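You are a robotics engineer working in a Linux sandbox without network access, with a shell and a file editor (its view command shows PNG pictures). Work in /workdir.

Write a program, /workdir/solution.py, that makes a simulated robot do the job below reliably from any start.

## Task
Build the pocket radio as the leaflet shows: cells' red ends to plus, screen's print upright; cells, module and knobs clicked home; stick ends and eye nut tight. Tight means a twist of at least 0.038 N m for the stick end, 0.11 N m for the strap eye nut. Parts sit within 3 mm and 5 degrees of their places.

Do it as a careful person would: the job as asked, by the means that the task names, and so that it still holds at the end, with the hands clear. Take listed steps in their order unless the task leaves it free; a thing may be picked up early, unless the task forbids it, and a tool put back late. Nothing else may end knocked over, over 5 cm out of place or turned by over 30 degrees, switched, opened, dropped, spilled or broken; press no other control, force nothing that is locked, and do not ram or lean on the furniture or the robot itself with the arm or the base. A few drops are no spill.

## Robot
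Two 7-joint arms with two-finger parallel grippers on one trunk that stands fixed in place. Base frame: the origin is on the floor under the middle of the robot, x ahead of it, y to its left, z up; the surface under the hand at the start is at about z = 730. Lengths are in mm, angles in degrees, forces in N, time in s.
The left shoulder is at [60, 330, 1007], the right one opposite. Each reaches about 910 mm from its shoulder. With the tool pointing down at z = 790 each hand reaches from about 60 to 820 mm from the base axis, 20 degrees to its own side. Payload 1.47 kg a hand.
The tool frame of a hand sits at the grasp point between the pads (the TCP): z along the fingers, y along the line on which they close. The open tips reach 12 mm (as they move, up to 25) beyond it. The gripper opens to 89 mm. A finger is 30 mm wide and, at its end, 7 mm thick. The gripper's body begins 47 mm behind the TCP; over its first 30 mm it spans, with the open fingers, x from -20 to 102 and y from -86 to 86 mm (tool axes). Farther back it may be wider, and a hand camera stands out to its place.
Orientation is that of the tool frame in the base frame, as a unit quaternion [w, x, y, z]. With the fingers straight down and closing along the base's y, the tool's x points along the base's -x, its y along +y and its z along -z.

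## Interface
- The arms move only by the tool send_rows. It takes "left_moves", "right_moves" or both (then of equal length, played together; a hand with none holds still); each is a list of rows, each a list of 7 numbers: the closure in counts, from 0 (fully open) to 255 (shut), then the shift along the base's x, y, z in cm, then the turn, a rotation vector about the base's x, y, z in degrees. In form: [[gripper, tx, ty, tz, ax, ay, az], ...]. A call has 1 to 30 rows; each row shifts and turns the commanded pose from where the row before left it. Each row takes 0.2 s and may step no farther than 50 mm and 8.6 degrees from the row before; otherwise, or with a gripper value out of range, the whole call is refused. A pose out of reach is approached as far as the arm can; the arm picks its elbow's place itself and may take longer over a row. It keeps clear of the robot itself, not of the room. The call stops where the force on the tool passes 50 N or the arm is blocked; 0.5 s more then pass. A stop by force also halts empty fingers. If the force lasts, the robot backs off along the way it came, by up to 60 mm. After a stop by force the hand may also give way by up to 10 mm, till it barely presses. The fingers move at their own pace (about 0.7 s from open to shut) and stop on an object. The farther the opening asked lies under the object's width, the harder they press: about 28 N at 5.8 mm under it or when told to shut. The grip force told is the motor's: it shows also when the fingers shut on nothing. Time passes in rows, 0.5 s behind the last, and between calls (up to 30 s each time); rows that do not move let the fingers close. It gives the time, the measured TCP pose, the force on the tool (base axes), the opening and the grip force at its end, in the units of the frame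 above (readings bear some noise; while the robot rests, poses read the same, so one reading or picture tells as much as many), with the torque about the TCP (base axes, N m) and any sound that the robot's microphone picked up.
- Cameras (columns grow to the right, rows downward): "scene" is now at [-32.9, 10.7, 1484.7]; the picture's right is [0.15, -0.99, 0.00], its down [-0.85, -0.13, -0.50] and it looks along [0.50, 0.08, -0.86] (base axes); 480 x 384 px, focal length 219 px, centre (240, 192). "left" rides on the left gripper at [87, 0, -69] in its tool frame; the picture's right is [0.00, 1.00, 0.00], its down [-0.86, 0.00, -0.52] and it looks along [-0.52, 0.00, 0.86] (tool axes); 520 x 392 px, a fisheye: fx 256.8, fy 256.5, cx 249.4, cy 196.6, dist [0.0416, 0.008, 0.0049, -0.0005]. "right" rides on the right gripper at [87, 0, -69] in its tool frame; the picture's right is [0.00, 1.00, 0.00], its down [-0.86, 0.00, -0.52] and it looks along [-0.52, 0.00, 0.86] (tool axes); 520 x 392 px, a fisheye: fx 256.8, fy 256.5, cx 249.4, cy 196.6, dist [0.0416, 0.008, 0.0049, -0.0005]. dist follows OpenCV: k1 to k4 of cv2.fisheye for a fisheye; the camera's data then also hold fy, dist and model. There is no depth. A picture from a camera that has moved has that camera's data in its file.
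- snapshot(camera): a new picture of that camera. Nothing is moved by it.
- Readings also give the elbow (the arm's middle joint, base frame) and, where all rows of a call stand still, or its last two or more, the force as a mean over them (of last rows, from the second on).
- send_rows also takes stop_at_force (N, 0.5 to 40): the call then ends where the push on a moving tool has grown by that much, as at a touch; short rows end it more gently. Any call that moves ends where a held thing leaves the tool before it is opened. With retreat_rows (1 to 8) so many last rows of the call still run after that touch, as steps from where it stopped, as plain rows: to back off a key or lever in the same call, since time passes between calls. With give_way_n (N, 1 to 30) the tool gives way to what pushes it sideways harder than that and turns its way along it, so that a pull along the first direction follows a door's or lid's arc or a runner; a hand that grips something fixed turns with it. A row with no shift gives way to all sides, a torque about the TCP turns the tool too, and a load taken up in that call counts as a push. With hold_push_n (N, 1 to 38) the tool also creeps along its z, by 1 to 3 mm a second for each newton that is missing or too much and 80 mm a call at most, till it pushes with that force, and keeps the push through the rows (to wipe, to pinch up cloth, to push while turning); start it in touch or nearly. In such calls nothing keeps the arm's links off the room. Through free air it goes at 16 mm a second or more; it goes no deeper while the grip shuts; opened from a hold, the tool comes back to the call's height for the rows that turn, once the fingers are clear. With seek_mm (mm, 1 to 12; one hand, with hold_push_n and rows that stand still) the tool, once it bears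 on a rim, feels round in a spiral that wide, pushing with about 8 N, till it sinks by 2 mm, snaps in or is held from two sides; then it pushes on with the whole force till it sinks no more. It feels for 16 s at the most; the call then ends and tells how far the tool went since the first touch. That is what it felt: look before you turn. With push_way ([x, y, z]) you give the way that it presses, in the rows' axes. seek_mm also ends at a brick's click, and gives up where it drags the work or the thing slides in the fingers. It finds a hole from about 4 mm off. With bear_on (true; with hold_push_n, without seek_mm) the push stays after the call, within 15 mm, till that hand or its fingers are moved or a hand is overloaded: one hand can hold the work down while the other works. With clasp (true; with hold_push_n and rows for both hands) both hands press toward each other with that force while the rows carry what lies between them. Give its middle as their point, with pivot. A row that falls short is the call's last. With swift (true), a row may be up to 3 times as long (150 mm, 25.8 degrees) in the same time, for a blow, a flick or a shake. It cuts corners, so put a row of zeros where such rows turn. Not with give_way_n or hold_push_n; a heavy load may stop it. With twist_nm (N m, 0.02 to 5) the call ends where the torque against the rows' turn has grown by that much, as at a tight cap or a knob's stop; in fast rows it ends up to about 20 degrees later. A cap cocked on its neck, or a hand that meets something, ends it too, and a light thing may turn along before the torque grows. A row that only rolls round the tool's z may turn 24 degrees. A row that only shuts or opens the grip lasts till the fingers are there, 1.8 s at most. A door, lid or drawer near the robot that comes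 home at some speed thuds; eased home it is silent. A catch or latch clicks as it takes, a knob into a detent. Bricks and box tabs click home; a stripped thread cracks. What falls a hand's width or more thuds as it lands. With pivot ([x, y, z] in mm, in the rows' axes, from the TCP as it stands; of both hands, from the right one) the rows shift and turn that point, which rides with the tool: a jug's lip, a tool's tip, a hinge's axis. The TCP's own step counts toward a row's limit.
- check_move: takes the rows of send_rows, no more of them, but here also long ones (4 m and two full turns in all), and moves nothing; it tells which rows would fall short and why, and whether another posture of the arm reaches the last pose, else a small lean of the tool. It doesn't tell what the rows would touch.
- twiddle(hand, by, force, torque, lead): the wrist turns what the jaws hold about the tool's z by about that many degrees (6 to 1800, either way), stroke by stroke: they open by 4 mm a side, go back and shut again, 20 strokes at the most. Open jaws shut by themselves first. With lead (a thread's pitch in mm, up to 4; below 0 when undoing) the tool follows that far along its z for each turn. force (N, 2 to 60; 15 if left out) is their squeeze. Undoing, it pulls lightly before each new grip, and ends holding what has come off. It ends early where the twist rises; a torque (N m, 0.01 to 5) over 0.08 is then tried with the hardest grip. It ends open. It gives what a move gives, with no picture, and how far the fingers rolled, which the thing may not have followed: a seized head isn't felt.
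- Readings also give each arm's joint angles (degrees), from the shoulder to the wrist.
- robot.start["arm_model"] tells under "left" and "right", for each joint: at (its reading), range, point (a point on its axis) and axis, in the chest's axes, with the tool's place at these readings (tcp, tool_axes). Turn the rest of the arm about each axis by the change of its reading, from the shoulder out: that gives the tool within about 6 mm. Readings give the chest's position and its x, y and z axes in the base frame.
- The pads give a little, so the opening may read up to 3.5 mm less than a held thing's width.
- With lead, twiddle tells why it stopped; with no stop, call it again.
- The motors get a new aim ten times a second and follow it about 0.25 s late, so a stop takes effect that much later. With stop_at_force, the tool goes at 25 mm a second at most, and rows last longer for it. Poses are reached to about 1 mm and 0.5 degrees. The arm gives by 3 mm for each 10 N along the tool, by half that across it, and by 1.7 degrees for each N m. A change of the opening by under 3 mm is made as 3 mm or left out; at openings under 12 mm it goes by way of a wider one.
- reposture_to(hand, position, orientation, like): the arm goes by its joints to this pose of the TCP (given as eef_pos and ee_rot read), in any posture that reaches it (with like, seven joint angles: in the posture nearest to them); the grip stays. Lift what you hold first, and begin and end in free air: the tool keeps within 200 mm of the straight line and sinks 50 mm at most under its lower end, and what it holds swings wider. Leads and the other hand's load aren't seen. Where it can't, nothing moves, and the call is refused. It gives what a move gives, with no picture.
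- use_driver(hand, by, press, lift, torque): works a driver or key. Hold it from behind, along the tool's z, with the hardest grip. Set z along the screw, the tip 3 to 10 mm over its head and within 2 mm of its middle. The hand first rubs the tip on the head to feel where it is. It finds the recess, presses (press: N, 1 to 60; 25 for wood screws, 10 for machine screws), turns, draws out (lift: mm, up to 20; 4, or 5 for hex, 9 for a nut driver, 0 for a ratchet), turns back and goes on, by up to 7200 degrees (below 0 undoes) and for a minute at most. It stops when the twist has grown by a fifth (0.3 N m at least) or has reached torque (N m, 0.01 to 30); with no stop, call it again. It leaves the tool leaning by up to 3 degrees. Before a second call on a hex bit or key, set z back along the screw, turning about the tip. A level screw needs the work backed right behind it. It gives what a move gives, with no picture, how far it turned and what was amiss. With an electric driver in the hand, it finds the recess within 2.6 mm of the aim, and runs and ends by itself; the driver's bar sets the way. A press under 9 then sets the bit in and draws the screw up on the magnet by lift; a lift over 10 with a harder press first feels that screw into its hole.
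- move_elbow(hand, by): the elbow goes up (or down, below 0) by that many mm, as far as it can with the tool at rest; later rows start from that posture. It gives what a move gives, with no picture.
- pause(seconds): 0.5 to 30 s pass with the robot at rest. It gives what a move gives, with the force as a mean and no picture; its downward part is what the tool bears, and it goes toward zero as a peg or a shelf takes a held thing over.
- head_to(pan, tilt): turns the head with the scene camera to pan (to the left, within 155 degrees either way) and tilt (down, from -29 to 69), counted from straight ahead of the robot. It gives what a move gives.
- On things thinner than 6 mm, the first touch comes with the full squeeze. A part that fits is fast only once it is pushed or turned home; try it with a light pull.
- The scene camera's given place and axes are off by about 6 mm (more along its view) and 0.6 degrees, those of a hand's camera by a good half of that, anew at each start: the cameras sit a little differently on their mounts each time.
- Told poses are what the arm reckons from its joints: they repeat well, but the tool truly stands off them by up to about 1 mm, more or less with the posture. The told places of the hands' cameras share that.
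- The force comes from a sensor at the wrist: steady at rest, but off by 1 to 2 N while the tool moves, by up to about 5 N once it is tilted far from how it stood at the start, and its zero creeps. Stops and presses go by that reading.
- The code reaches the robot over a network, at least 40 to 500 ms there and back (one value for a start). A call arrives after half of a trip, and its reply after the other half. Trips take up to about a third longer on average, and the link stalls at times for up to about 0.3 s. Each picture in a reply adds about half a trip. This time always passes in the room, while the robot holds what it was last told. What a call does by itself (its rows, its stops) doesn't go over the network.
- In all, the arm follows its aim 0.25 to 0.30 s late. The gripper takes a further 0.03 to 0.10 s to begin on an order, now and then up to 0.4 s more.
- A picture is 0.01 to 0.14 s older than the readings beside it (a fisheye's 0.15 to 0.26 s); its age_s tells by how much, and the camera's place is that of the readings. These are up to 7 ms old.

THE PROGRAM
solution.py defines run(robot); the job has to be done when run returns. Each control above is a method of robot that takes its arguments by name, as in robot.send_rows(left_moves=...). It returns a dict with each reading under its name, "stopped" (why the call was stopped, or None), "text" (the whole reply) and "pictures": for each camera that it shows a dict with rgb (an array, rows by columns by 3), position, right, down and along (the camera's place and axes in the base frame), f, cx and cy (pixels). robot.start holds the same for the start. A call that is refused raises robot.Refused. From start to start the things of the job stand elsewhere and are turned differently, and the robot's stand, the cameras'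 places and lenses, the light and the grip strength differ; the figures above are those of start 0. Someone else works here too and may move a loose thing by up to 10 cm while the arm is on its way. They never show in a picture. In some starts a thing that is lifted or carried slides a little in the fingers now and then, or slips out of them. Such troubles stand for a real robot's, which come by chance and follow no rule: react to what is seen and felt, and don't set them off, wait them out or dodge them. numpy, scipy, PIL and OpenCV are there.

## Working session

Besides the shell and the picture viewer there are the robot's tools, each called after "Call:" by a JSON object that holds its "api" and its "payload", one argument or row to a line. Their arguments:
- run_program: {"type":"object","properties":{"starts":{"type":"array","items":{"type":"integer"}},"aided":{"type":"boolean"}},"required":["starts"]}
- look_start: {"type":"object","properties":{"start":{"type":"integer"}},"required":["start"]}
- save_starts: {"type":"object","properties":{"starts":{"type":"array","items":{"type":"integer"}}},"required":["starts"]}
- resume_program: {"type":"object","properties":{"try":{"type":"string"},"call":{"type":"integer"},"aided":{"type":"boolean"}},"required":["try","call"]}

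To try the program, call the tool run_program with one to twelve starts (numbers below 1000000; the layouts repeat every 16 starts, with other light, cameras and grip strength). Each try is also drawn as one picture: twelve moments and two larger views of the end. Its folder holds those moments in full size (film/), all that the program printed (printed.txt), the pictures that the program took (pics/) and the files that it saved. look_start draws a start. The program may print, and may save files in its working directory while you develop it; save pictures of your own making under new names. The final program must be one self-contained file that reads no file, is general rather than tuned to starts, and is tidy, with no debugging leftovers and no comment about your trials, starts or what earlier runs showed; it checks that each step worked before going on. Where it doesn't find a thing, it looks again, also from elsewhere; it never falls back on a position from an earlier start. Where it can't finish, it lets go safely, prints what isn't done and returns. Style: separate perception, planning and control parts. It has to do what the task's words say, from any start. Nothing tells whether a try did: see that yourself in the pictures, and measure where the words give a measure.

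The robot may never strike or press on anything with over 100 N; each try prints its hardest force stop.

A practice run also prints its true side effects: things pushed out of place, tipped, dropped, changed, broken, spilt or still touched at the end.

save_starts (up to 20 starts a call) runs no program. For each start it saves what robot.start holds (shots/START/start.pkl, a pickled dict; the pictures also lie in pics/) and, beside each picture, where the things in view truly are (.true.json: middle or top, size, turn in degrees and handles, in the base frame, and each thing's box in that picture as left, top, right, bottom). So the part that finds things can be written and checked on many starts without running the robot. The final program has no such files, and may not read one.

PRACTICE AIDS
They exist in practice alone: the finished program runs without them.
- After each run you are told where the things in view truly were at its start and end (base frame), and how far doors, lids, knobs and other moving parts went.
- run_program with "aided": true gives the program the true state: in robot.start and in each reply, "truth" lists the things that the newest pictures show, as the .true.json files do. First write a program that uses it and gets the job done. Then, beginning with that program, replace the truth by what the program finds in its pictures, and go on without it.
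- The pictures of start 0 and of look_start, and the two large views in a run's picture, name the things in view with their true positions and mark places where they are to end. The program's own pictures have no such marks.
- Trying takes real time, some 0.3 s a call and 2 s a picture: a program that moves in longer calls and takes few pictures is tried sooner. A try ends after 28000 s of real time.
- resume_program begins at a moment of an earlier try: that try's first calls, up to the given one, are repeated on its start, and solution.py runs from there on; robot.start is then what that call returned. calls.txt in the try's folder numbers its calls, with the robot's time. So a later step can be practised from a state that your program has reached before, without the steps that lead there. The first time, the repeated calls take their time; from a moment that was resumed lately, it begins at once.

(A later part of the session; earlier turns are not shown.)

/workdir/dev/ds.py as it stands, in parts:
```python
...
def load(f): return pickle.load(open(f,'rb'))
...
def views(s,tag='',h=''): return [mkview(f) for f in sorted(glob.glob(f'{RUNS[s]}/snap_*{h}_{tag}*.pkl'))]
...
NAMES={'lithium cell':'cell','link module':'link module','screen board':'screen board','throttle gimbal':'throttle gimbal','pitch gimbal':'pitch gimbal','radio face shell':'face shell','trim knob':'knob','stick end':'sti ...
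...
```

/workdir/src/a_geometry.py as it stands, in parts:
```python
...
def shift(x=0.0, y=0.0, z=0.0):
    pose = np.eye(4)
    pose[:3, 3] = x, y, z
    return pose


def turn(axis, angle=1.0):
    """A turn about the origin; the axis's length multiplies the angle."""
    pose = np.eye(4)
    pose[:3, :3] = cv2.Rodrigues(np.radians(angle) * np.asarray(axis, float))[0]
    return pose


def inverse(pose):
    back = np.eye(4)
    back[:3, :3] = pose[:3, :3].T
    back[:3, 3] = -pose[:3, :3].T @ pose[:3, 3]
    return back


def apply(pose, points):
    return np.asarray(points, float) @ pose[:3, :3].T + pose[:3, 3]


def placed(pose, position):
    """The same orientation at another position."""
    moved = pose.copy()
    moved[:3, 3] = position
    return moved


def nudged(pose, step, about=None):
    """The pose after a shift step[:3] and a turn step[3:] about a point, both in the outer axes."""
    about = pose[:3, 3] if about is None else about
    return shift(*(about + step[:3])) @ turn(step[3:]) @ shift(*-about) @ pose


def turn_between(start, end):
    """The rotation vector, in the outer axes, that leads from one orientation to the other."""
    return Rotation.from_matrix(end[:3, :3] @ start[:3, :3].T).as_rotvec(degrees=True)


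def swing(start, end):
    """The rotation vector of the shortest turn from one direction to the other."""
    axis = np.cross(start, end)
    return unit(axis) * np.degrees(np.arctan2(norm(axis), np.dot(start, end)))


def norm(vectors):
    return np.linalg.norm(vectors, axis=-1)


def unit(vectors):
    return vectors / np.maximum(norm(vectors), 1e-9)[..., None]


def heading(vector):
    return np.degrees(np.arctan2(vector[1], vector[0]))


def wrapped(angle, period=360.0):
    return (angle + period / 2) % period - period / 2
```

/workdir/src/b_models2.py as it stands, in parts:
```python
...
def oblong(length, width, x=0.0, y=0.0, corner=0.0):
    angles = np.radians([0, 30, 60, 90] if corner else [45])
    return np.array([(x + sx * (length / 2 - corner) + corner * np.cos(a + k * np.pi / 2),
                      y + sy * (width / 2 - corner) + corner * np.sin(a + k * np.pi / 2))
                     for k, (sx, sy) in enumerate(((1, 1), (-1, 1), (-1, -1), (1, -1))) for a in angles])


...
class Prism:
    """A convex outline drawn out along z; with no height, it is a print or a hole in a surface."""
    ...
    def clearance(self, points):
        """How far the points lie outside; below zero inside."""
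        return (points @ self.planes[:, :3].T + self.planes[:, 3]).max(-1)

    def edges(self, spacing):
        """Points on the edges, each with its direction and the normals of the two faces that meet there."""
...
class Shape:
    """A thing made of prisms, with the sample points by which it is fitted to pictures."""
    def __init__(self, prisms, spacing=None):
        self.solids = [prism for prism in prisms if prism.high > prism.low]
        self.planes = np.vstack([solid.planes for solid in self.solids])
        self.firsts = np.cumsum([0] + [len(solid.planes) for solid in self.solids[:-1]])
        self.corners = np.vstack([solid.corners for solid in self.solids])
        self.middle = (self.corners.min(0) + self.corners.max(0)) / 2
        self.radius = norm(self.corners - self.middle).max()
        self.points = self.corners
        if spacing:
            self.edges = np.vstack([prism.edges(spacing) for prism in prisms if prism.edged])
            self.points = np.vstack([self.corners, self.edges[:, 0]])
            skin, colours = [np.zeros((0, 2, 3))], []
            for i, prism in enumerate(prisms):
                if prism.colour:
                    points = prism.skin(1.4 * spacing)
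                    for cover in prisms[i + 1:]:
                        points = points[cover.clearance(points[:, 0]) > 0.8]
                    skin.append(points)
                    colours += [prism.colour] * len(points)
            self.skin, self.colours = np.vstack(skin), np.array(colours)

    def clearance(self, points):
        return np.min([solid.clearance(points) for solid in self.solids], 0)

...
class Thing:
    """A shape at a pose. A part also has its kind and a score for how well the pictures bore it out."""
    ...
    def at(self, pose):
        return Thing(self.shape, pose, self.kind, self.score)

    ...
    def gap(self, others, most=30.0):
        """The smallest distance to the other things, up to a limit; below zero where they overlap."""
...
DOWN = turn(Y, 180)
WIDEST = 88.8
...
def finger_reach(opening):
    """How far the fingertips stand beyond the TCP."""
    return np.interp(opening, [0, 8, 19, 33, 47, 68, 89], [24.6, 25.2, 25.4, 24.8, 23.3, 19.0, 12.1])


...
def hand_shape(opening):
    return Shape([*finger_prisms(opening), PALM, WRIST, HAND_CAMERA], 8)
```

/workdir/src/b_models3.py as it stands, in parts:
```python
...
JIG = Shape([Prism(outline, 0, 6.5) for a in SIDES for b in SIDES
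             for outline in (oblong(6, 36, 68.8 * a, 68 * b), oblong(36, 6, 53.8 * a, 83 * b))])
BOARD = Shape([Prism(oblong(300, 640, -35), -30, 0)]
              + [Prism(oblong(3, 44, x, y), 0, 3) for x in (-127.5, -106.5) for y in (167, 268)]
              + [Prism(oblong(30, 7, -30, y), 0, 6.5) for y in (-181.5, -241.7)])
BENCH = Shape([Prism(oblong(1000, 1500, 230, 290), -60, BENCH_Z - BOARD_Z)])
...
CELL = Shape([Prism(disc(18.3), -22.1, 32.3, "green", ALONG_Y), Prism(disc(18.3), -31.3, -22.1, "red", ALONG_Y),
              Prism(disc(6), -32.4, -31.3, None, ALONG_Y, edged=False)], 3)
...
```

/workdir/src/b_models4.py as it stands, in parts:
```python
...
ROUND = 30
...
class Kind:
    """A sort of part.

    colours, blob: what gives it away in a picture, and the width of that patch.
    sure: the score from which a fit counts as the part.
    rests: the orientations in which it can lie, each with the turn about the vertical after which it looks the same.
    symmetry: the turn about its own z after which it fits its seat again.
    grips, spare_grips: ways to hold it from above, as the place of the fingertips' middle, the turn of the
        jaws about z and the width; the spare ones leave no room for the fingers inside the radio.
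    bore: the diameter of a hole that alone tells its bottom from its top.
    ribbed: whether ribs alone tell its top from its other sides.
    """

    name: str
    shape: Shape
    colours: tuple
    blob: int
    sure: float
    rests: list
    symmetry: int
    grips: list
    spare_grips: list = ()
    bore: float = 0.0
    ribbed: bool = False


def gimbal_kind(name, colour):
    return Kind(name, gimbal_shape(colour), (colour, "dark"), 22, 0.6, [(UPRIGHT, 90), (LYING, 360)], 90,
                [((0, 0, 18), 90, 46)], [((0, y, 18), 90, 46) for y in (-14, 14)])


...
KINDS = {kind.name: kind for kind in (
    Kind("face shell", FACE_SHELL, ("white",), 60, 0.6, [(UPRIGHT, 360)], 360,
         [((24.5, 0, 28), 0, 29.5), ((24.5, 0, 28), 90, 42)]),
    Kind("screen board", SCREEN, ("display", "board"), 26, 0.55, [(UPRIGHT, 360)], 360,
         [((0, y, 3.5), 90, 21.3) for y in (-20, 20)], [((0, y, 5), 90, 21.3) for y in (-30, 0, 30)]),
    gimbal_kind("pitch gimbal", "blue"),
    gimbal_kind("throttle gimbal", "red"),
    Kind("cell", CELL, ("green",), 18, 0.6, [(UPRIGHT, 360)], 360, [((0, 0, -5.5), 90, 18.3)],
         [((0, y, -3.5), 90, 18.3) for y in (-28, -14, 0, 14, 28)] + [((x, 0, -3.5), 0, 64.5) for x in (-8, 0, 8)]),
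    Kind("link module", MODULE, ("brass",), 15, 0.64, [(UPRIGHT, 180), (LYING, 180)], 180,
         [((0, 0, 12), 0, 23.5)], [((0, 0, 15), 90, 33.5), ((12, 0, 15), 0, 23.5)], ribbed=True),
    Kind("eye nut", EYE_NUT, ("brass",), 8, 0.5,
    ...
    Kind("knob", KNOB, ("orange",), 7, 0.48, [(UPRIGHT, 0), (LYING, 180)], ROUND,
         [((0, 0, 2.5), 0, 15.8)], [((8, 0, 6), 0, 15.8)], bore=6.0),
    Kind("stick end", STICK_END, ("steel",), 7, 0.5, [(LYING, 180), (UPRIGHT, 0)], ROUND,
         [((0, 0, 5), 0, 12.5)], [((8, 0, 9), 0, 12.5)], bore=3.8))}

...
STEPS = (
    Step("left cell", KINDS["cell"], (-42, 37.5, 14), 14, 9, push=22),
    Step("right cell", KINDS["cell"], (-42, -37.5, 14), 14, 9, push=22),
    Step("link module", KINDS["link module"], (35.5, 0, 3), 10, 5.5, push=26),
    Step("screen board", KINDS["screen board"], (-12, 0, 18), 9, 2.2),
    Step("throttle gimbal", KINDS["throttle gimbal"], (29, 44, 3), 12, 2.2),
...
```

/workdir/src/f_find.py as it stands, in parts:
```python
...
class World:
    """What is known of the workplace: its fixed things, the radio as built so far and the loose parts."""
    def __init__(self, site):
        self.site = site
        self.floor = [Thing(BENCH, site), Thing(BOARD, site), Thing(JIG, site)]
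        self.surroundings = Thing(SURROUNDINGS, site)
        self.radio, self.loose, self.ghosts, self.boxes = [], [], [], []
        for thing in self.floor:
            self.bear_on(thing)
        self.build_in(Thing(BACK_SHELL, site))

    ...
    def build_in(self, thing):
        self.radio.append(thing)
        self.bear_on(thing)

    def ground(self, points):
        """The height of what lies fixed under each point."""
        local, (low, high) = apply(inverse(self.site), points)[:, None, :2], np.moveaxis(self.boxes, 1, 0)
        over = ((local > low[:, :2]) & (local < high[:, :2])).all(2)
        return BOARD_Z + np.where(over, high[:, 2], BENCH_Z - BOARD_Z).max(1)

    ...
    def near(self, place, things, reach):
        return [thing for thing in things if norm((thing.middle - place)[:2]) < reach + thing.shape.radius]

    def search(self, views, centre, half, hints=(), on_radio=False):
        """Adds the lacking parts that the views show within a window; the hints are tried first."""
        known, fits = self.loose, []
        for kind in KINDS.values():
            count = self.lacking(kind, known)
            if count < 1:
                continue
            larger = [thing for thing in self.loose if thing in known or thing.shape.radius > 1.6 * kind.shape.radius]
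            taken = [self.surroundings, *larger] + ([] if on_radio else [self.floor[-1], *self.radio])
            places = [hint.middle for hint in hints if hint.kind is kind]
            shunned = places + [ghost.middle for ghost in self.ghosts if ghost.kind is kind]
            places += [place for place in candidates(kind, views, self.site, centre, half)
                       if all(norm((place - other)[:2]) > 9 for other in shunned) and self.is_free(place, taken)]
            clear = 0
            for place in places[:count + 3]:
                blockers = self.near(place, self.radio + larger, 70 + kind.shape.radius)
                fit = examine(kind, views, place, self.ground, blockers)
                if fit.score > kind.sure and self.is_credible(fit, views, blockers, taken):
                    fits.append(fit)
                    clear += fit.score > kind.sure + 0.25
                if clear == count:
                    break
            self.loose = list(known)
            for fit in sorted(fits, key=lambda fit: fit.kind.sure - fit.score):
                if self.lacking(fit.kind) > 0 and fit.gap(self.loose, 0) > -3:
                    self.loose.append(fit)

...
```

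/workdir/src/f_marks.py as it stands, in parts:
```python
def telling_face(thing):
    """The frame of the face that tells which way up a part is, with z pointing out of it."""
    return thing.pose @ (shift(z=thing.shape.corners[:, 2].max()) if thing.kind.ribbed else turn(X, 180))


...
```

View /workdir/pics/a.png

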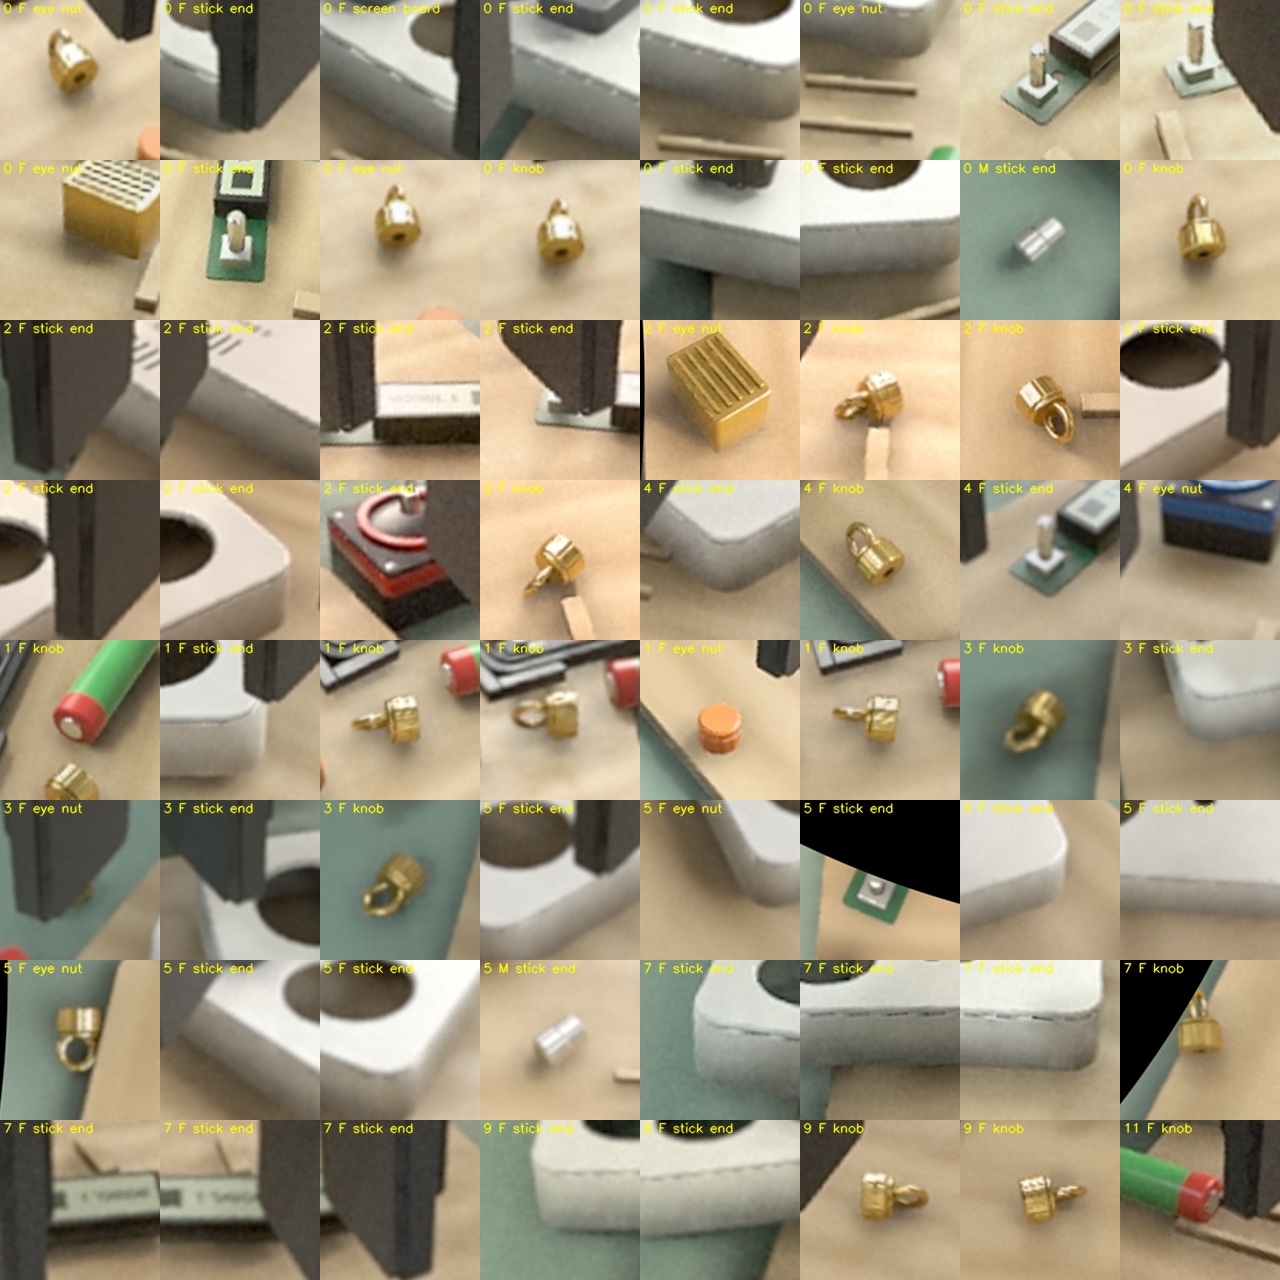

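```bash
cd /workdir && python3 - <<'E'
p='src/b_models2.py'; s=open(p).read()
s=s.replace('''        self.points = self.corners
        if spacing:''','''        self.points = np.vstack([self.corners, *(solid.corners.mean(0) for solid in self.solids)])
        if spacing:''').replace("self.points = np.vstack([self.corners, self.edges[:, 0]])","self.points = np.vstack([self.points, self.edges[:, 0]])")
open(p,'w').write(s)
p='src/b_models3.py'; s=open(p).read()
s=s.replace('''BOARD = Shape([Prism(oblong(300, 640, -35), -30, 0)]
              + [Prism(oblong(3, 44, x, y), 0, 3) for x in (-127.5, -106.5) for y in (167, 268)]
              + [Prism(oblong(30, 7, -30, y), 0, 6.5) for y in (-181.5, -241.7)])''','''STRIPS = Shape([Prism(oblong(3, 44, x, y), 0, 3) for x in (-127.5, -106.5) for y in (167, 268)]
               + [Prism(oblong(30, 7, -30, y), 0, 6.5) for y in (-181.5, -241.7)], 8)
BOARD = Shape([Prism(oblong(300, 640, -35), -30, 0)])''')
open(p,'w').write(s)
p='src/f_find.py'; s=open(p).read()
s=s.replace("self.floor = [Thing(BENCH, site), Thing(BOARD, site), Thing(JIG, site)]","self.strips, self.jig = Thing(STRIPS, site), Thing(JIG, site)\n        self.floor = [Thing(BENCH, site), Thing(BOARD, site), self.strips, self.jig]").replace("self.floor[-1]","self.jig")
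open(p,'w').write(s)
p='src/b_models4.py'; s=open(p).read()
s=s.replace('''    grips, spare_grips: ways to hold it from above, as the place of the fingertips' middle, the turn of the
        jaws about z and the width; the spare ones leave no room for the fingers inside the radio.
''','''    grips: the ways to hold it that leave room for the fingers in the radio, each as the place of the
        fingertips' middle, the turn of the jaws about z, and the width.
''').replace("    spare_grips: list = ()\n","")
s=s.replace("[((0, 0, 18), 90, 46)], [((0, y, 18), 90, 46) for y in (-14, 14)])","[((0, 0, 18), 90, 46)])")
s=s.replace(", [((0, y, 5), 90, 21.3) for y in (-30, 0, 30)])",")")
s=s.replace("""[((0, 0, -5.5), 90, 18.3)],
         [((0, y, -3.5), 90, 18.3) for y in (-28, -14, 0, 14, 28)] + [((x, 0, -3.5), 0, 64.5) for x in (-8, 0, 8)]),""","[((0, 0, -5), 90, 18.3)]),")
s=s.replace(" [((0, 0, 15), 90, 33.5), ((12, 0, 15), 0, 23.5)],","").replace(" [((8, 0, 6), 0, 15.8)],","").replace(" [((8, 0, 9), 0, 12.5)],","")
open(p,'w').write(s)
E
cat > src/g_arm.py <<'E'


# ======================================================================================
# Planning
# ======================================================================================

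CRUISE_Z = 852.0
TIP_LEAN = -15.0
STAND_LEAN = 69.0


def hand_at(tool, opening):
    return Thing(hand_shape(round(opening)), tool)


def raised(tool, height=CRUISE_Z):
    return placed(tool, (*tool[:2, 3], max(tool[2, 3], height)))


class Arm:
    """The kinematics of one arm, with the elbow up and, as far as it can be, in the plane of shoulder and hand."""

    def __init__(self, start, side):
        model = start["arm_model"][side]
        chest, tool = np.eye(4), np.eye(4)
        chest[:3] = np.transpose([*start["chest axes"], start["chest position"]])
        tool[:3] = np.transpose([*model["tool_axes"], model["tcp"]])
        self.side, self.sign = side, 1 if side == "left" else -1
        self.readings, self.tool = np.array(model["at"]), chest @ tool
        self.points, self.axes = apply(chest, model["point"]), unit(model["axis"] @ chest[:3, :3].T)
        self.limits = np.add(model["range"], (6, -6))
        self.limits[3] = 40, 176

    def forward(self, joints):
        """The tool's pose, and a point on each joint's axis with that axis."""
        pose, points, axes = np.eye(4), [], []
        for point, axis, angle in zip(self.points, self.axes, joints - self.readings):
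            points.append(apply(pose, point))
            axes.append(pose[:3, :3] @ axis)
            link = turn(axis, angle)
            pose = pose @ placed(link, point - link[:3, :3] @ point)
        return pose @ self.tool, np.array(points), np.array(axes)

    def polar(self, position):
        """The distance and the bearing of a position from the shoulder."""
        offset = (position - self.points[0])[:2]
        return norm(offset), heading(offset)

    def pose_at(self, distance, bearing, height, yaw, lean=np.zeros(3)):
        position = self.points[0, :2] + distance * turn(Z, bearing)[:2, 0]
        return shift(*position, height) @ turn(lean) @ turn(Z, yaw) @ DOWN

    def coordinates(self, tool, wrist=None):
        """What pose_at takes for this pose; the yaw is wound as far as the last joint is."""
        distance, bearing = self.polar(tool[:3, 3])
        lean = swing(-Z, tool[:3, 2])
        usual = bearing + self.sign * (180 + (wrist or 0))
        yaw = usual + wrapped(heading(-(turn(-lean) @ tool)[:3, 0]) - usual)
        return np.r_[distance, bearing, tool[2, 3], yaw, lean]

    def wrist_angle(self, tool):
        """Roughly where the last joint stands for this pose."""
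        _, bearing, _, yaw = self.coordinates(tool)[:4]
        return self.sign * (yaw - bearing) - 180

    def posture(self, tool):
        """The joint angles for a pose, or None if it is out of reach."""
        bearing = self.polar(tool[:3, 3])[1]
        wanted = np.array([-self.sign * bearing, 10, 0, 120, 0, 50, np.clip(self.wrist_angle(tool), -160, 160)])
        joints = wanted
        for count in range(70):
            pose, points, axes = self.forward(joints)
            miss = np.r_[(tool[:3, 3] - pose[:3, 3]) / 5, turn_between(pose, tool)]
            if count > 15 and norm(miss) < 0.1:
                return joints
            slopes = np.r_[np.radians(np.cross(axes, pose[:3, 3] - points).T) / 5, axes.T]
            if count > 15:
                slopes = slopes * ((joints > self.limits[:, 0]) & (joints < self.limits[:, 1]))
            back = slopes.T @ np.linalg.inv(slopes @ slopes.T + 1e-3 * np.eye(6))
            change = back @ miss + (count < 15) * 0.3 * (np.eye(7) - back @ slopes) @ (wanted - joints)
            joints = np.clip(joints + change / max(1, np.abs(change).max() / 20), *self.limits.T)
        return None

    def path(self, start, start_wrist, end, end_wrist, step=40.0):
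        """Poses a row apart that lead round the shoulder from one pose to the other."""
        first, last = self.coordinates(start, start_wrist), self.coordinates(end, end_wrist)
        span = last - first
        length = norm([span[0], np.radians(span[1]) * max(first[0], last[0]), span[2]])
        count = int(max(length / step, (abs(span[3]) + norm(span[4:])) / 8)) + 1
        return [self.pose_at(*values[:4], values[4:]) for values in np.linspace(first, last, count + 1)]
E
cat > src/h_grasp.py <<'E'


def levelled(thing):
    """The thing as it would lie on level ground: its steepest axis vertical."""
    axes = thing.pose[:3, :3].T
    steepest = axes[np.abs(axes[:, 2]).argmax()]
    return thing.at(nudged(thing.pose, np.r_[0, 0, 0, swing(steepest * np.sign(steepest[2]), Z)], thing.middle))


def stands(thing):
    return thing.pose[2, 2] > 0.85


def is_round(thing):
    return thing.kind.symmetry == ROUND


def fingertips_at(pose, width):
    """The tool's pose when the middle of its fingertips is at the pose."""
    return pose @ shift(z=-finger_reach(width))


def building_grasps(thing):
    """Tool poses and widths by which a standing part can go straight into the radio."""
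    pose = thing.pose
    if thing.shape is CELL:
        pose = nudged(pose, np.r_[0, 0, 0, swing(pose[:3, 0], unit(np.cross(pose[:3, 1], Z)))])
    turns = range(0, 360, min(thing.kind.symmetry, 180))
    return [(fingertips_at(pose @ shift(*place) @ turn(Z, yaw + extra) @ DOWN, width), width)
            for place, yaw, width in thing.kind.grips for extra in turns if stands(thing)]


def level_directions(thing):
    """The level directions along which the jaws can take a part."""
    if is_round(thing) and abs(thing.pose[2, 2]) > 0.85:
        return [turn(Z, yaw)[:3, 0] for yaw in range(0, 360, 45)]
    axes = thing.pose[:3, :3].T
    first = axes[2] if abs(axes[2, 2]) < 0.85 else axes[1]
    return [turn(Z, heading(first) + yaw)[:3, 0] for yaw in range(0, 360, 90)]


def tipping_grasps(thing):
    """Grasps from which a quarter turn stands a lying part up, or lays down one that is on its head.

    The end that is to go down juts out beside the fingers, and the camera is on the other side.
    """
    points, grasps = thing.points(), []
    low, high = points[:, 2].min(), points[:, 2].max()
    on_head = thing.pose[2, 2] < -0.85
    for way in level_directions(thing)[:None if on_head else 1]:
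        width, axis = np.ptp(points @ np.cross(Z, way)), way if on_head else thing.pose[:3, 2]
        for lift in {0, max(high - low - 19, 0)}:
            corner = np.r_[thing.middle[:2], low + lift + 11]
            corner += way * ((points @ axis).min() + 6.5 - corner @ axis) / (way @ axis)
            pose = shift(*corner) @ turn(Z, heading(way) + 180) @ turn(Y, TIP_LEAN) @ DOWN @ shift(10, 0, 5)
            grasps.append((fingertips_at(pose, width), width))
    return [grasp for grasp in grasps if grasp[1] < 70 and not stands(thing)]


def carrying_grasps(thing):
    """Grasps that only serve to bring a part to a better place."""
    points, grasps = thing.points(), building_grasps(thing)
    low, high = np.percentile(apply(thing.pose, thing.shape.solids[0].corners)[:, 2], (0, 100))
    for way in level_directions(thing):
        across = np.cross(Z, way)
        width, most = np.ptp(points @ across), min(np.ptp(points @ way) / 2, 24)
        for offset, height in itertools.product((0, -most, most), {low + 2, max(high - 12, low + 2)}):
            pose = shift(*(thing.middle + offset * way)[:2], height) @ turn(Z, heading(way)) @ DOWN
            grasps += [(fingertips_at(pose, width), width)] * (width < 70)
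    leaning = [(shift(z=2.6) @ tool @ shift(z=finger_reach(width)) @ turn(Y, lean) @ shift(z=-finger_reach(width)), width)
               for tool, width in grasps for lean in (-15, 15) if high - low > 17]
    return grasps + leaning


@dataclasses.dataclass(eq=False)
class Plan:
    """How one arm takes a part and where it brings it: into its seat, or else down on a better place."""

    arm: Arm
    thing: Thing
    pick: np.ndarray
    width: float
    opening: float
    cost: float
    end: np.ndarray = None
    builds: bool = False

    def hover(self):
        """The pose from which the open fingers go straight down over the part."""
        nearest = apply(inverse(self.pick), self.thing.points())[:, 2].min()
        return self.pick @ shift(z=nearest - finger_reach(self.opening) - 10)


class Planner:
    """Chooses arm, grasp and destination. After failures it is given some chance, so that it tries other ways."""

    def __init__(self, world, arms):
        self.world, self.arms = world, arms
        self.active, self.chance = None, 0.0
        self.random = np.random.default_rng(0)

    def jitter(self):
        return self.chance * self.random.random()

    def plan(self, thing, step):
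        """The best next move for a part, or None."""
        others = self.world.others(thing)
        return (self.building(thing, step, others) or self.moving(thing, tipping_grasps, step, others)
                or self.moving(thing, carrying_grasps, step, others))

    def strain(self, arm, tool):
        """A cost for working near the limits of an arm."""
        return (max(abs(arm.polar(tool[:3, 3])[0] - 470) - 170, 0) + max(abs(arm.wrist_angle(tool)) - 140, 0)
                + 0.2 * max(-arm.sign * tool[1, 3], 0))

    def reaches(self, arm, tool):
        """Whether the arm gets to the pose from above, with its wrist clear of the bench and the leaflet."""
        joints = arm.posture(tool) if arm.sign * tool[1, 3] > -220 else None
        if joints is None or arm.posture(raised(tool)) is None:
            return False
        forearm = np.linspace(*arm.forward(joints)[1][[3, 5]], 5)
        return forearm[:, 2].min() > BOARD_Z + 100 and self.world.surroundings.clearance(forearm).min() > 55

    def room(self, tool, opening, others):
        """How far the hand stays from other things; below zero if it meets one or the ground."""
        hand = hand_at(tool, opening)
        if hand.gap(self.world.floor, 1) < 0.3:
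            return -1.0
        return hand.gap([self.world.surroundings, *self.world.near(tool[:3, 3], others, 130)], 8)

    def picks(self, thing, grasps, others, arms):
        """The plans for taking a part that have room and are within reach, the best first."""
        plans = []
        for tool, width in grasps:
            for margin in (14, 10, 7):
                plan = Plan(None, thing, tool, width, width + margin, 0)
                room = self.room(tool, plan.opening, others)
                if room > 1.5 and min(self.room(tool, width, others), self.room(plan.hover(), plan.opening, others)) > 1:
                    askew = norm((tool @ shift(z=finger_reach(width)))[:2, 3] - thing.middle[:2])
                    cost = 12 * (14 - margin) + 12 * (8 - room) + 2 * askew + 2 * norm(swing(-Z, tool[:3, 2]))
                    plans += [dataclasses.replace(plan, arm=arm, cost=cost + self.strain(arm, tool) + self.jitter()
                                                  + 30 * (arm is not self.active)) for arm in arms]
                    break
        return (plan for plan in sorted(plans, key=lambda plan: plan.cost) if self.reaches(plan.arm, plan.pick))

    def leads(self, plan, end):
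        """Whether the arm gets from the pick to the end pose, past the leaflet."""
        arm = plan.arm
        if not self.reaches(arm, end):
            return False
        path = arm.path(raised(plan.pick), arm.posture(plan.pick)[6], raised(end), arm.posture(end)[6])
        return all(hand_at(tool, plan.width).gap([self.world.surroundings], 5) > 2 for tool in path[::2])

    def seat(self, step):
        return self.world.site @ shift(*step.seat)

    def builders(self, step):
        """The arms that can work at the step's seat."""
        tip = self.seat(step) @ shift(*step.kind.grips[0][0])
        return [arm for arm in self.arms if arm.polar(tip[:3, 3])[0] < 709 and arm.sign * tip[1, 3] > -220]

    def building(self, thing, step, others):
        """A plan that takes the part straight to its seat."""
        for plan in self.picks(thing, building_grasps(thing), others, self.builders(step)):
            ends = [end for end, width in building_grasps(thing.at(self.seat(step)))
                    if width == plan.width and self.same_hold(plan, thing.at(self.seat(step)), end)]
            wrist = plan.arm.wrist_angle
            ends.sort(key=lambda end: self.strain(plan.arm, end) + 0.1 * abs(wrist(end) - wrist(plan.pick)) + self.jitter())
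            for end in ends:
                if hand_at(end, plan.opening).gap([self.world.surroundings], 5) > 2 and self.leads(plan, end):
                    return dataclasses.replace(plan, end=end, builds=True)
        return None

    @staticmethod
    def same_hold(plan, seated, end):
        """Whether the part, held as in the plan, lies rightly in its seat with the fingers where they have room."""
        carried = seated.back @ end @ inverse(plan.pick) @ plan.thing.pose
        closing = (seated.back @ end)[:3, 1]
        return (norm(carried[:3, 3]) < 1 and abs(wrapped(heading(carried[:3, 1]) - 90, seated.kind.symmetry)) < 2
                and (is_round(seated) or any(abs(closing @ turn(Z, yaw)[:3, 1]) > 0.99 for _, yaw, _ in seated.kind.grips)))

    def moving(self, thing, grasps_of, step, others):
        """A plan that sets the part down where the next move is possible."""
        tipping = grasps_of is tipping_grasps
        for plan in itertools.islice(self.picks(thing, grasps_of(thing), others, self.arms), 4):
            for spot in self.spots(plan, step, others):
                for end, landed in self.set_downs(plan, spot, tipping):
                    if (landed.gap([self.world.jig, *others], 9) > 8 and self.room(end, plan.opening, others) > 4
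                            and self.leads(plan, end) and self.leads_on(landed, step, others)):
                        return dataclasses.replace(plan, end=end)
        return None

    def leads_on(self, thing, step, others):
        if stands(thing):
            return self.building(thing, step, others) is not None
        return any(self.picks(thing, tipping_grasps(thing), others, self.arms))

    def spots(self, plan, step, others):
        """Some free places on the board that both the carrying and a building arm reach, the best first."""
        world, radius = self.world, plan.thing.shape.radius
        local = np.array([(x, y, 1.5) for x in range(-160, 91, 15) for y in range(-290, 291, 15)])
        spots = apply(world.site, local)
        room = np.min([thing.clearance(spots * (1, 1, 0) + (0, 0, z)) for thing in [world.jig, world.strips, *others]
                       for z in (BOARD_Z + 1.5, BOARD_Z + 6)], 0, initial=radius + 35,
                      where=np.arange(2 * len(others) + 4)[:, None] != 3)
        room = np.minimum(room, 15 + (np.array([150, 320]) - np.abs(local[:, :2] + (35, 0))).min(1))
        stretch = [np.maximum(np.abs(norm((spots - arm.points[0])[:, :2]) - 460) - 120, 0)
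                   + np.maximum(-arm.sign * spots[:, 1] - 100, 0) for arm in [plan.arm, *self.builders(step)]]
        cost = (stretch[0] + np.min(stretch[1:], 0, initial=1e3) - 6 * room + 0.1 * norm(spots - plan.thing.middle)
                + self.chance * self.random.random(len(spots)))
        chosen = []
        for spot in spots[cost.argsort()]:
            if len(chosen) < 8 and all(norm(spot - other) > 40 for other in chosen):
                chosen.append(spot)
        return chosen

    def set_downs(self, plan, spot, tipping):
        """Tool poses that set the held part on the spot, each with the part as it will then lie."""
        arm, thing = plan.arm, plan.thing
        held = inverse(plan.pick) @ thing.pose
        if tipping:
            bearing = arm.polar(spot)[1]
            poses = [turn(Z, bearing + arm.sign * yaw) @ turn(Y, STAND_LEAN) @ DOWN @ held for yaw in (70, 95, 50, -70, -95)]
        else:
            level = levelled(thing).pose
            square = heading(level_directions(thing)[0])
            poses = [turn(Z, yaw - square) @ level for yaw in range(0, 360, 30)]
            poses.sort(key=lambda pose: abs(wrapped(heading(pose[:3, 1]) - heading(level[:3, 1]))) + self.jitter())
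        for pose in poses:
            lowered = self.on_ground(thing.at(pose), spot)
            yield lowered.pose @ inverse(held), self.on_ground(levelled(lowered), spot)

    def on_ground(self, thing, spot):
        """The thing, moved without turning until it rests over the spot."""
        thing = thing.at(shift(*spot - thing.middle) @ thing.pose)
        points = thing.points()
        return thing.at(shift(z=(self.world.ground(points) - points[:, 2]).max()) @ thing.pose)

    def look_pose(self, arm, place, height, twist, lean=0.0):
        """A pose over the place, or as near to it as the arm gets, with the camera turned by the twist."""
        distance, bearing = arm.polar(place)
        for most in range(700, 560, -20):
            tool = arm.pose_at(np.clip(distance, 250, most), bearing, height, bearing + arm.sign * twist) @ turn(Y, lean)
            if arm.posture(tool) is not None and hand_at(tool, WIDEST).gap([self.world.surroundings], 5) > 2:
                break
        return tool

    def face_look_pose(self, arm, thing):
        """A pose from which the camera sees the part's telling face from low down, or None."""
        face = telling_face(thing)
        for distance in (52, 75, 100):
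            tool = shift(*face[:3, 3]) @ turn(Z, heading(-face[:3, 2])) @ turn(Y, TIP_LEAN) @ DOWN @ shift(z=-distance)
            if self.room(tool, WIDEST, self.world.radio + self.world.loose) > 4 and self.reaches(arm, tool):
                return tool
        return None
E
cat > dev/test_plan.py <<'E'
import sys; sys.path.insert(0,'/workdir/dev')
from ds import *
import time,json
def true_things(T):
    out=[]
    for t in T:
        if t['name'] not in NAMES: continue
        K=KINDS[NAMES[t['name']]]; k=K.name; c=np.array(t['centre'],float)
        R=turn(Z,t['yaw']+90) if k in('cell','screen board','face shell','link module') else turn(Z,t['yaw'])
        if t['tilt']>60 and k!='cell': R=turn(Z,t['yaw'])@turn(Y,t['tilt'])
        out.append(Thing(K.shape,shift(*c)@R@shift(*-K.shape.middle),K))
    return out
S={**load('/workdir/dev/survey0.pkl'),**load('/workdir/dev/survey1.pkl')}
cal=load('/workdir/dev/cal.pkl'); rng=np.random.default_rng(1)
for s in range(int(sys.argv[1]),16,2):
    st=load(f'/workdir/shots/{s}/start.pkl'); site=cal[s,'left'][1]; W=World(site); arms=[Arm(st,h) for h in('left','right')]
    T={(t['name'],tuple(t['centre'])):t for v in views(s,'survey') for t in v.truth}
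    th=true_things(T.values()); P=Planner(W,arms); t0=time.time()
    for i,t in enumerate(th):
        m=[p for k,p in S[s] if k==t.kind.name and norm(apply(p,t.shape.middle)-t.middle)<5]
        if m and t.shape.radius>30: th[i]=t.at(m[0])
        else:
            pts=t.points(); th[i]=t.at(shift(z=(W.ground(pts)-pts[:,2]).max())@t.pose) if abs((W.ground(pts)-pts[:,2]).max())<2 else t
    W.loose=th; out=[]
    for step in STEPS:
        o=''
        for n in range(4):
            plans=[p for p in (P.plan(t,step) for t in W.loose if t.kind is step.kind) if p]
            if not plans: o+='!'; W.loose.remove([t for t in W.loose if t.kind is step.kind][0]); break
            p=min(plans,key=lambda p:p.cost-500*p.builds); P.active=p.arm; W.loose.remove(p.thing); c=p.arm.side[0]
            o+=(c.upper() if p.builds else c+('t' if p.end[2,2]>-.6 else 's'))+('' if p.opening-p.width>13 else str(round(p.opening-p.width)))
            if p.builds: break
            if len(sys.argv)>2: print(step.name,(p.end[:3,3]-site[:3,3]).round(),p.arm.posture(p.end).round())
            u=levelled(p.thing.at(p.end@inverse(p.pick)@p.thing.pose)); W.loose.append(P.on_ground(u,u.middle))
        W.build_in(Thing(step.kind.shape,P.seat(step),step.kind)); out.append(o)
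    print(s,' '.join(out),'t %.0f'%(time.time()-t0))
E
sleep 120; ls -la dev/fits*.pkl; cat /tmp/a.txt /tmp/b.txt
```

```text
-rw-r--r-- 1 agent agent 55361 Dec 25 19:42 dev/fits.pkl
```

```bash
cd /workdir && ls -la . src dev && tail -3 /tmp/a.txt /tmp/b.txt
```

```text
.:
total 52
drwxr-xr-x  9 agent agent  4096 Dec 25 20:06 .
drwxr-xr-x 22 root  root   4096 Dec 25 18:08 ..
drwxr-xr-x  2 agent agent  4096 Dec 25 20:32 dev
drwxr-xr-x  2 agent agent  4096 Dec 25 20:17 pics
drwxr-xr-x 26 agent agent  4096 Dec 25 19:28 runs
drwxr-xr-x 18 agent agent  4096 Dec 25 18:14 shots
-rw-r--r--  1 agent agent 10989 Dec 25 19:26 solution.py
drwxr-xr-x  2 agent agent  4096 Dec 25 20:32 src
drwxr-xr-x  2 agent agent  4096 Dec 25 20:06 src_old
drwxr-xr-x  3 agent agent  4096 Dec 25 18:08 start0

dev:
total 15648
drwxr-xr-x 2 agent agent     4096 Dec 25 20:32 .
drwxr-xr-x 9 agent agent     4096 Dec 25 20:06 ..
-rw-r--r-- 1 agent agent     3696 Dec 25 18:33 ba.py
-rw-r--r-- 1 agent agent     1943 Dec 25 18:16 base.py
-rw-r--r-- 1 agent agent    10629 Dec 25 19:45 cal.pkl
-rw-r--r-- 1 agent agent 14691781 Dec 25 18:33 cal_views.pkl
-rw-r--r-- 1 agent agent     2037 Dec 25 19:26 collect.py
-rw-r--r-- 1 agent agent  1144681 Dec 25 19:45 colours.pkl
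-rw-r--r-- 1 agent agent     1523 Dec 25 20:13 colours.py
-rw-r--r-- 1 agent agent     8170 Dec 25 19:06 ctl.py
-rw-r--r-- 1 agent agent      984 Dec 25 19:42 dims.pkl
-rw-r--r-- 1 agent agent     2868 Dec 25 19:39 dims.py
-rw-r--r-- 1 agent agent     2766 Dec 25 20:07 ds.py
-rw-r--r-- 1 agent agent     1282 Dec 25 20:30 dump_fits.py
-rw-r--r-- 1 agent agent     2566 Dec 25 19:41 fitdims.py
-rw-r--r-- 1 agent agent    55361 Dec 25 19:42 fits.pkl
-rw-r--r-- 1 agent agent      224 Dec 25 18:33 he0.npy
-rw-r--r-- 1 agent agent     1191 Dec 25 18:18 kin.py
-rw-r--r-- 1 agent agent      782 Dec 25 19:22 rec.py
-rw-r--r-- 1 agent agent    15679 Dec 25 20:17 survey0.pkl
-rw-r--r-- 1 agent agent    15843 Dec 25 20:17 survey1.pkl
-rw-r--r-- 1 agent agent     2443 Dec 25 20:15 test_close.py
-rw-r--r-- 1 agent agent     2228 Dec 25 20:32 test_plan.py
-rw-r--r-- 1 agent agent     1281 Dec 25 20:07 test_survey.py
-rw-r--r-- 1 agent agent     3187 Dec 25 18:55 vis.py

src:
total 100
drwxr-xr-x 2 agent agent  4096 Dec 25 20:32 .
drwxr-xr-x 9 agent agent  4096 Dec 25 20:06 ..
-rw-r--r-- 1 agent agent  2362 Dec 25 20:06 a_geometry.py
-rw-r--r-- 1 agent agent   853 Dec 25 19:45 b_models.py
-rw-r--r-- 1 agent agent  8214 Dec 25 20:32 b_models2.py
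-rw-r--r-- 1 agent agent  2950 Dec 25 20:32 b_models3.py
-rw-r--r-- 1 agent agent  4603 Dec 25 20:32 b_models4.py
-rw-r--r-- 1 agent agent  5046 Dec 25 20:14 c_view.py
-rw-r--r-- 1 agent agent  3456 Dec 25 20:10 d_calib.py
-rw-r--r-- 1 agent agent  5970 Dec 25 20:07 e_fit.py
-rw-r--r-- 1 agent agent  8242 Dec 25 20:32 f_find.py
-rw-r--r-- 1 agent agent  1427 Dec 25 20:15 f_marks.py
-rw-r--r-- 1 agent agent  4325 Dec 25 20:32 g_arm.py
-rw-r--r-- 1 agent agent 13332 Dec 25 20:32 h_grasp.py
```

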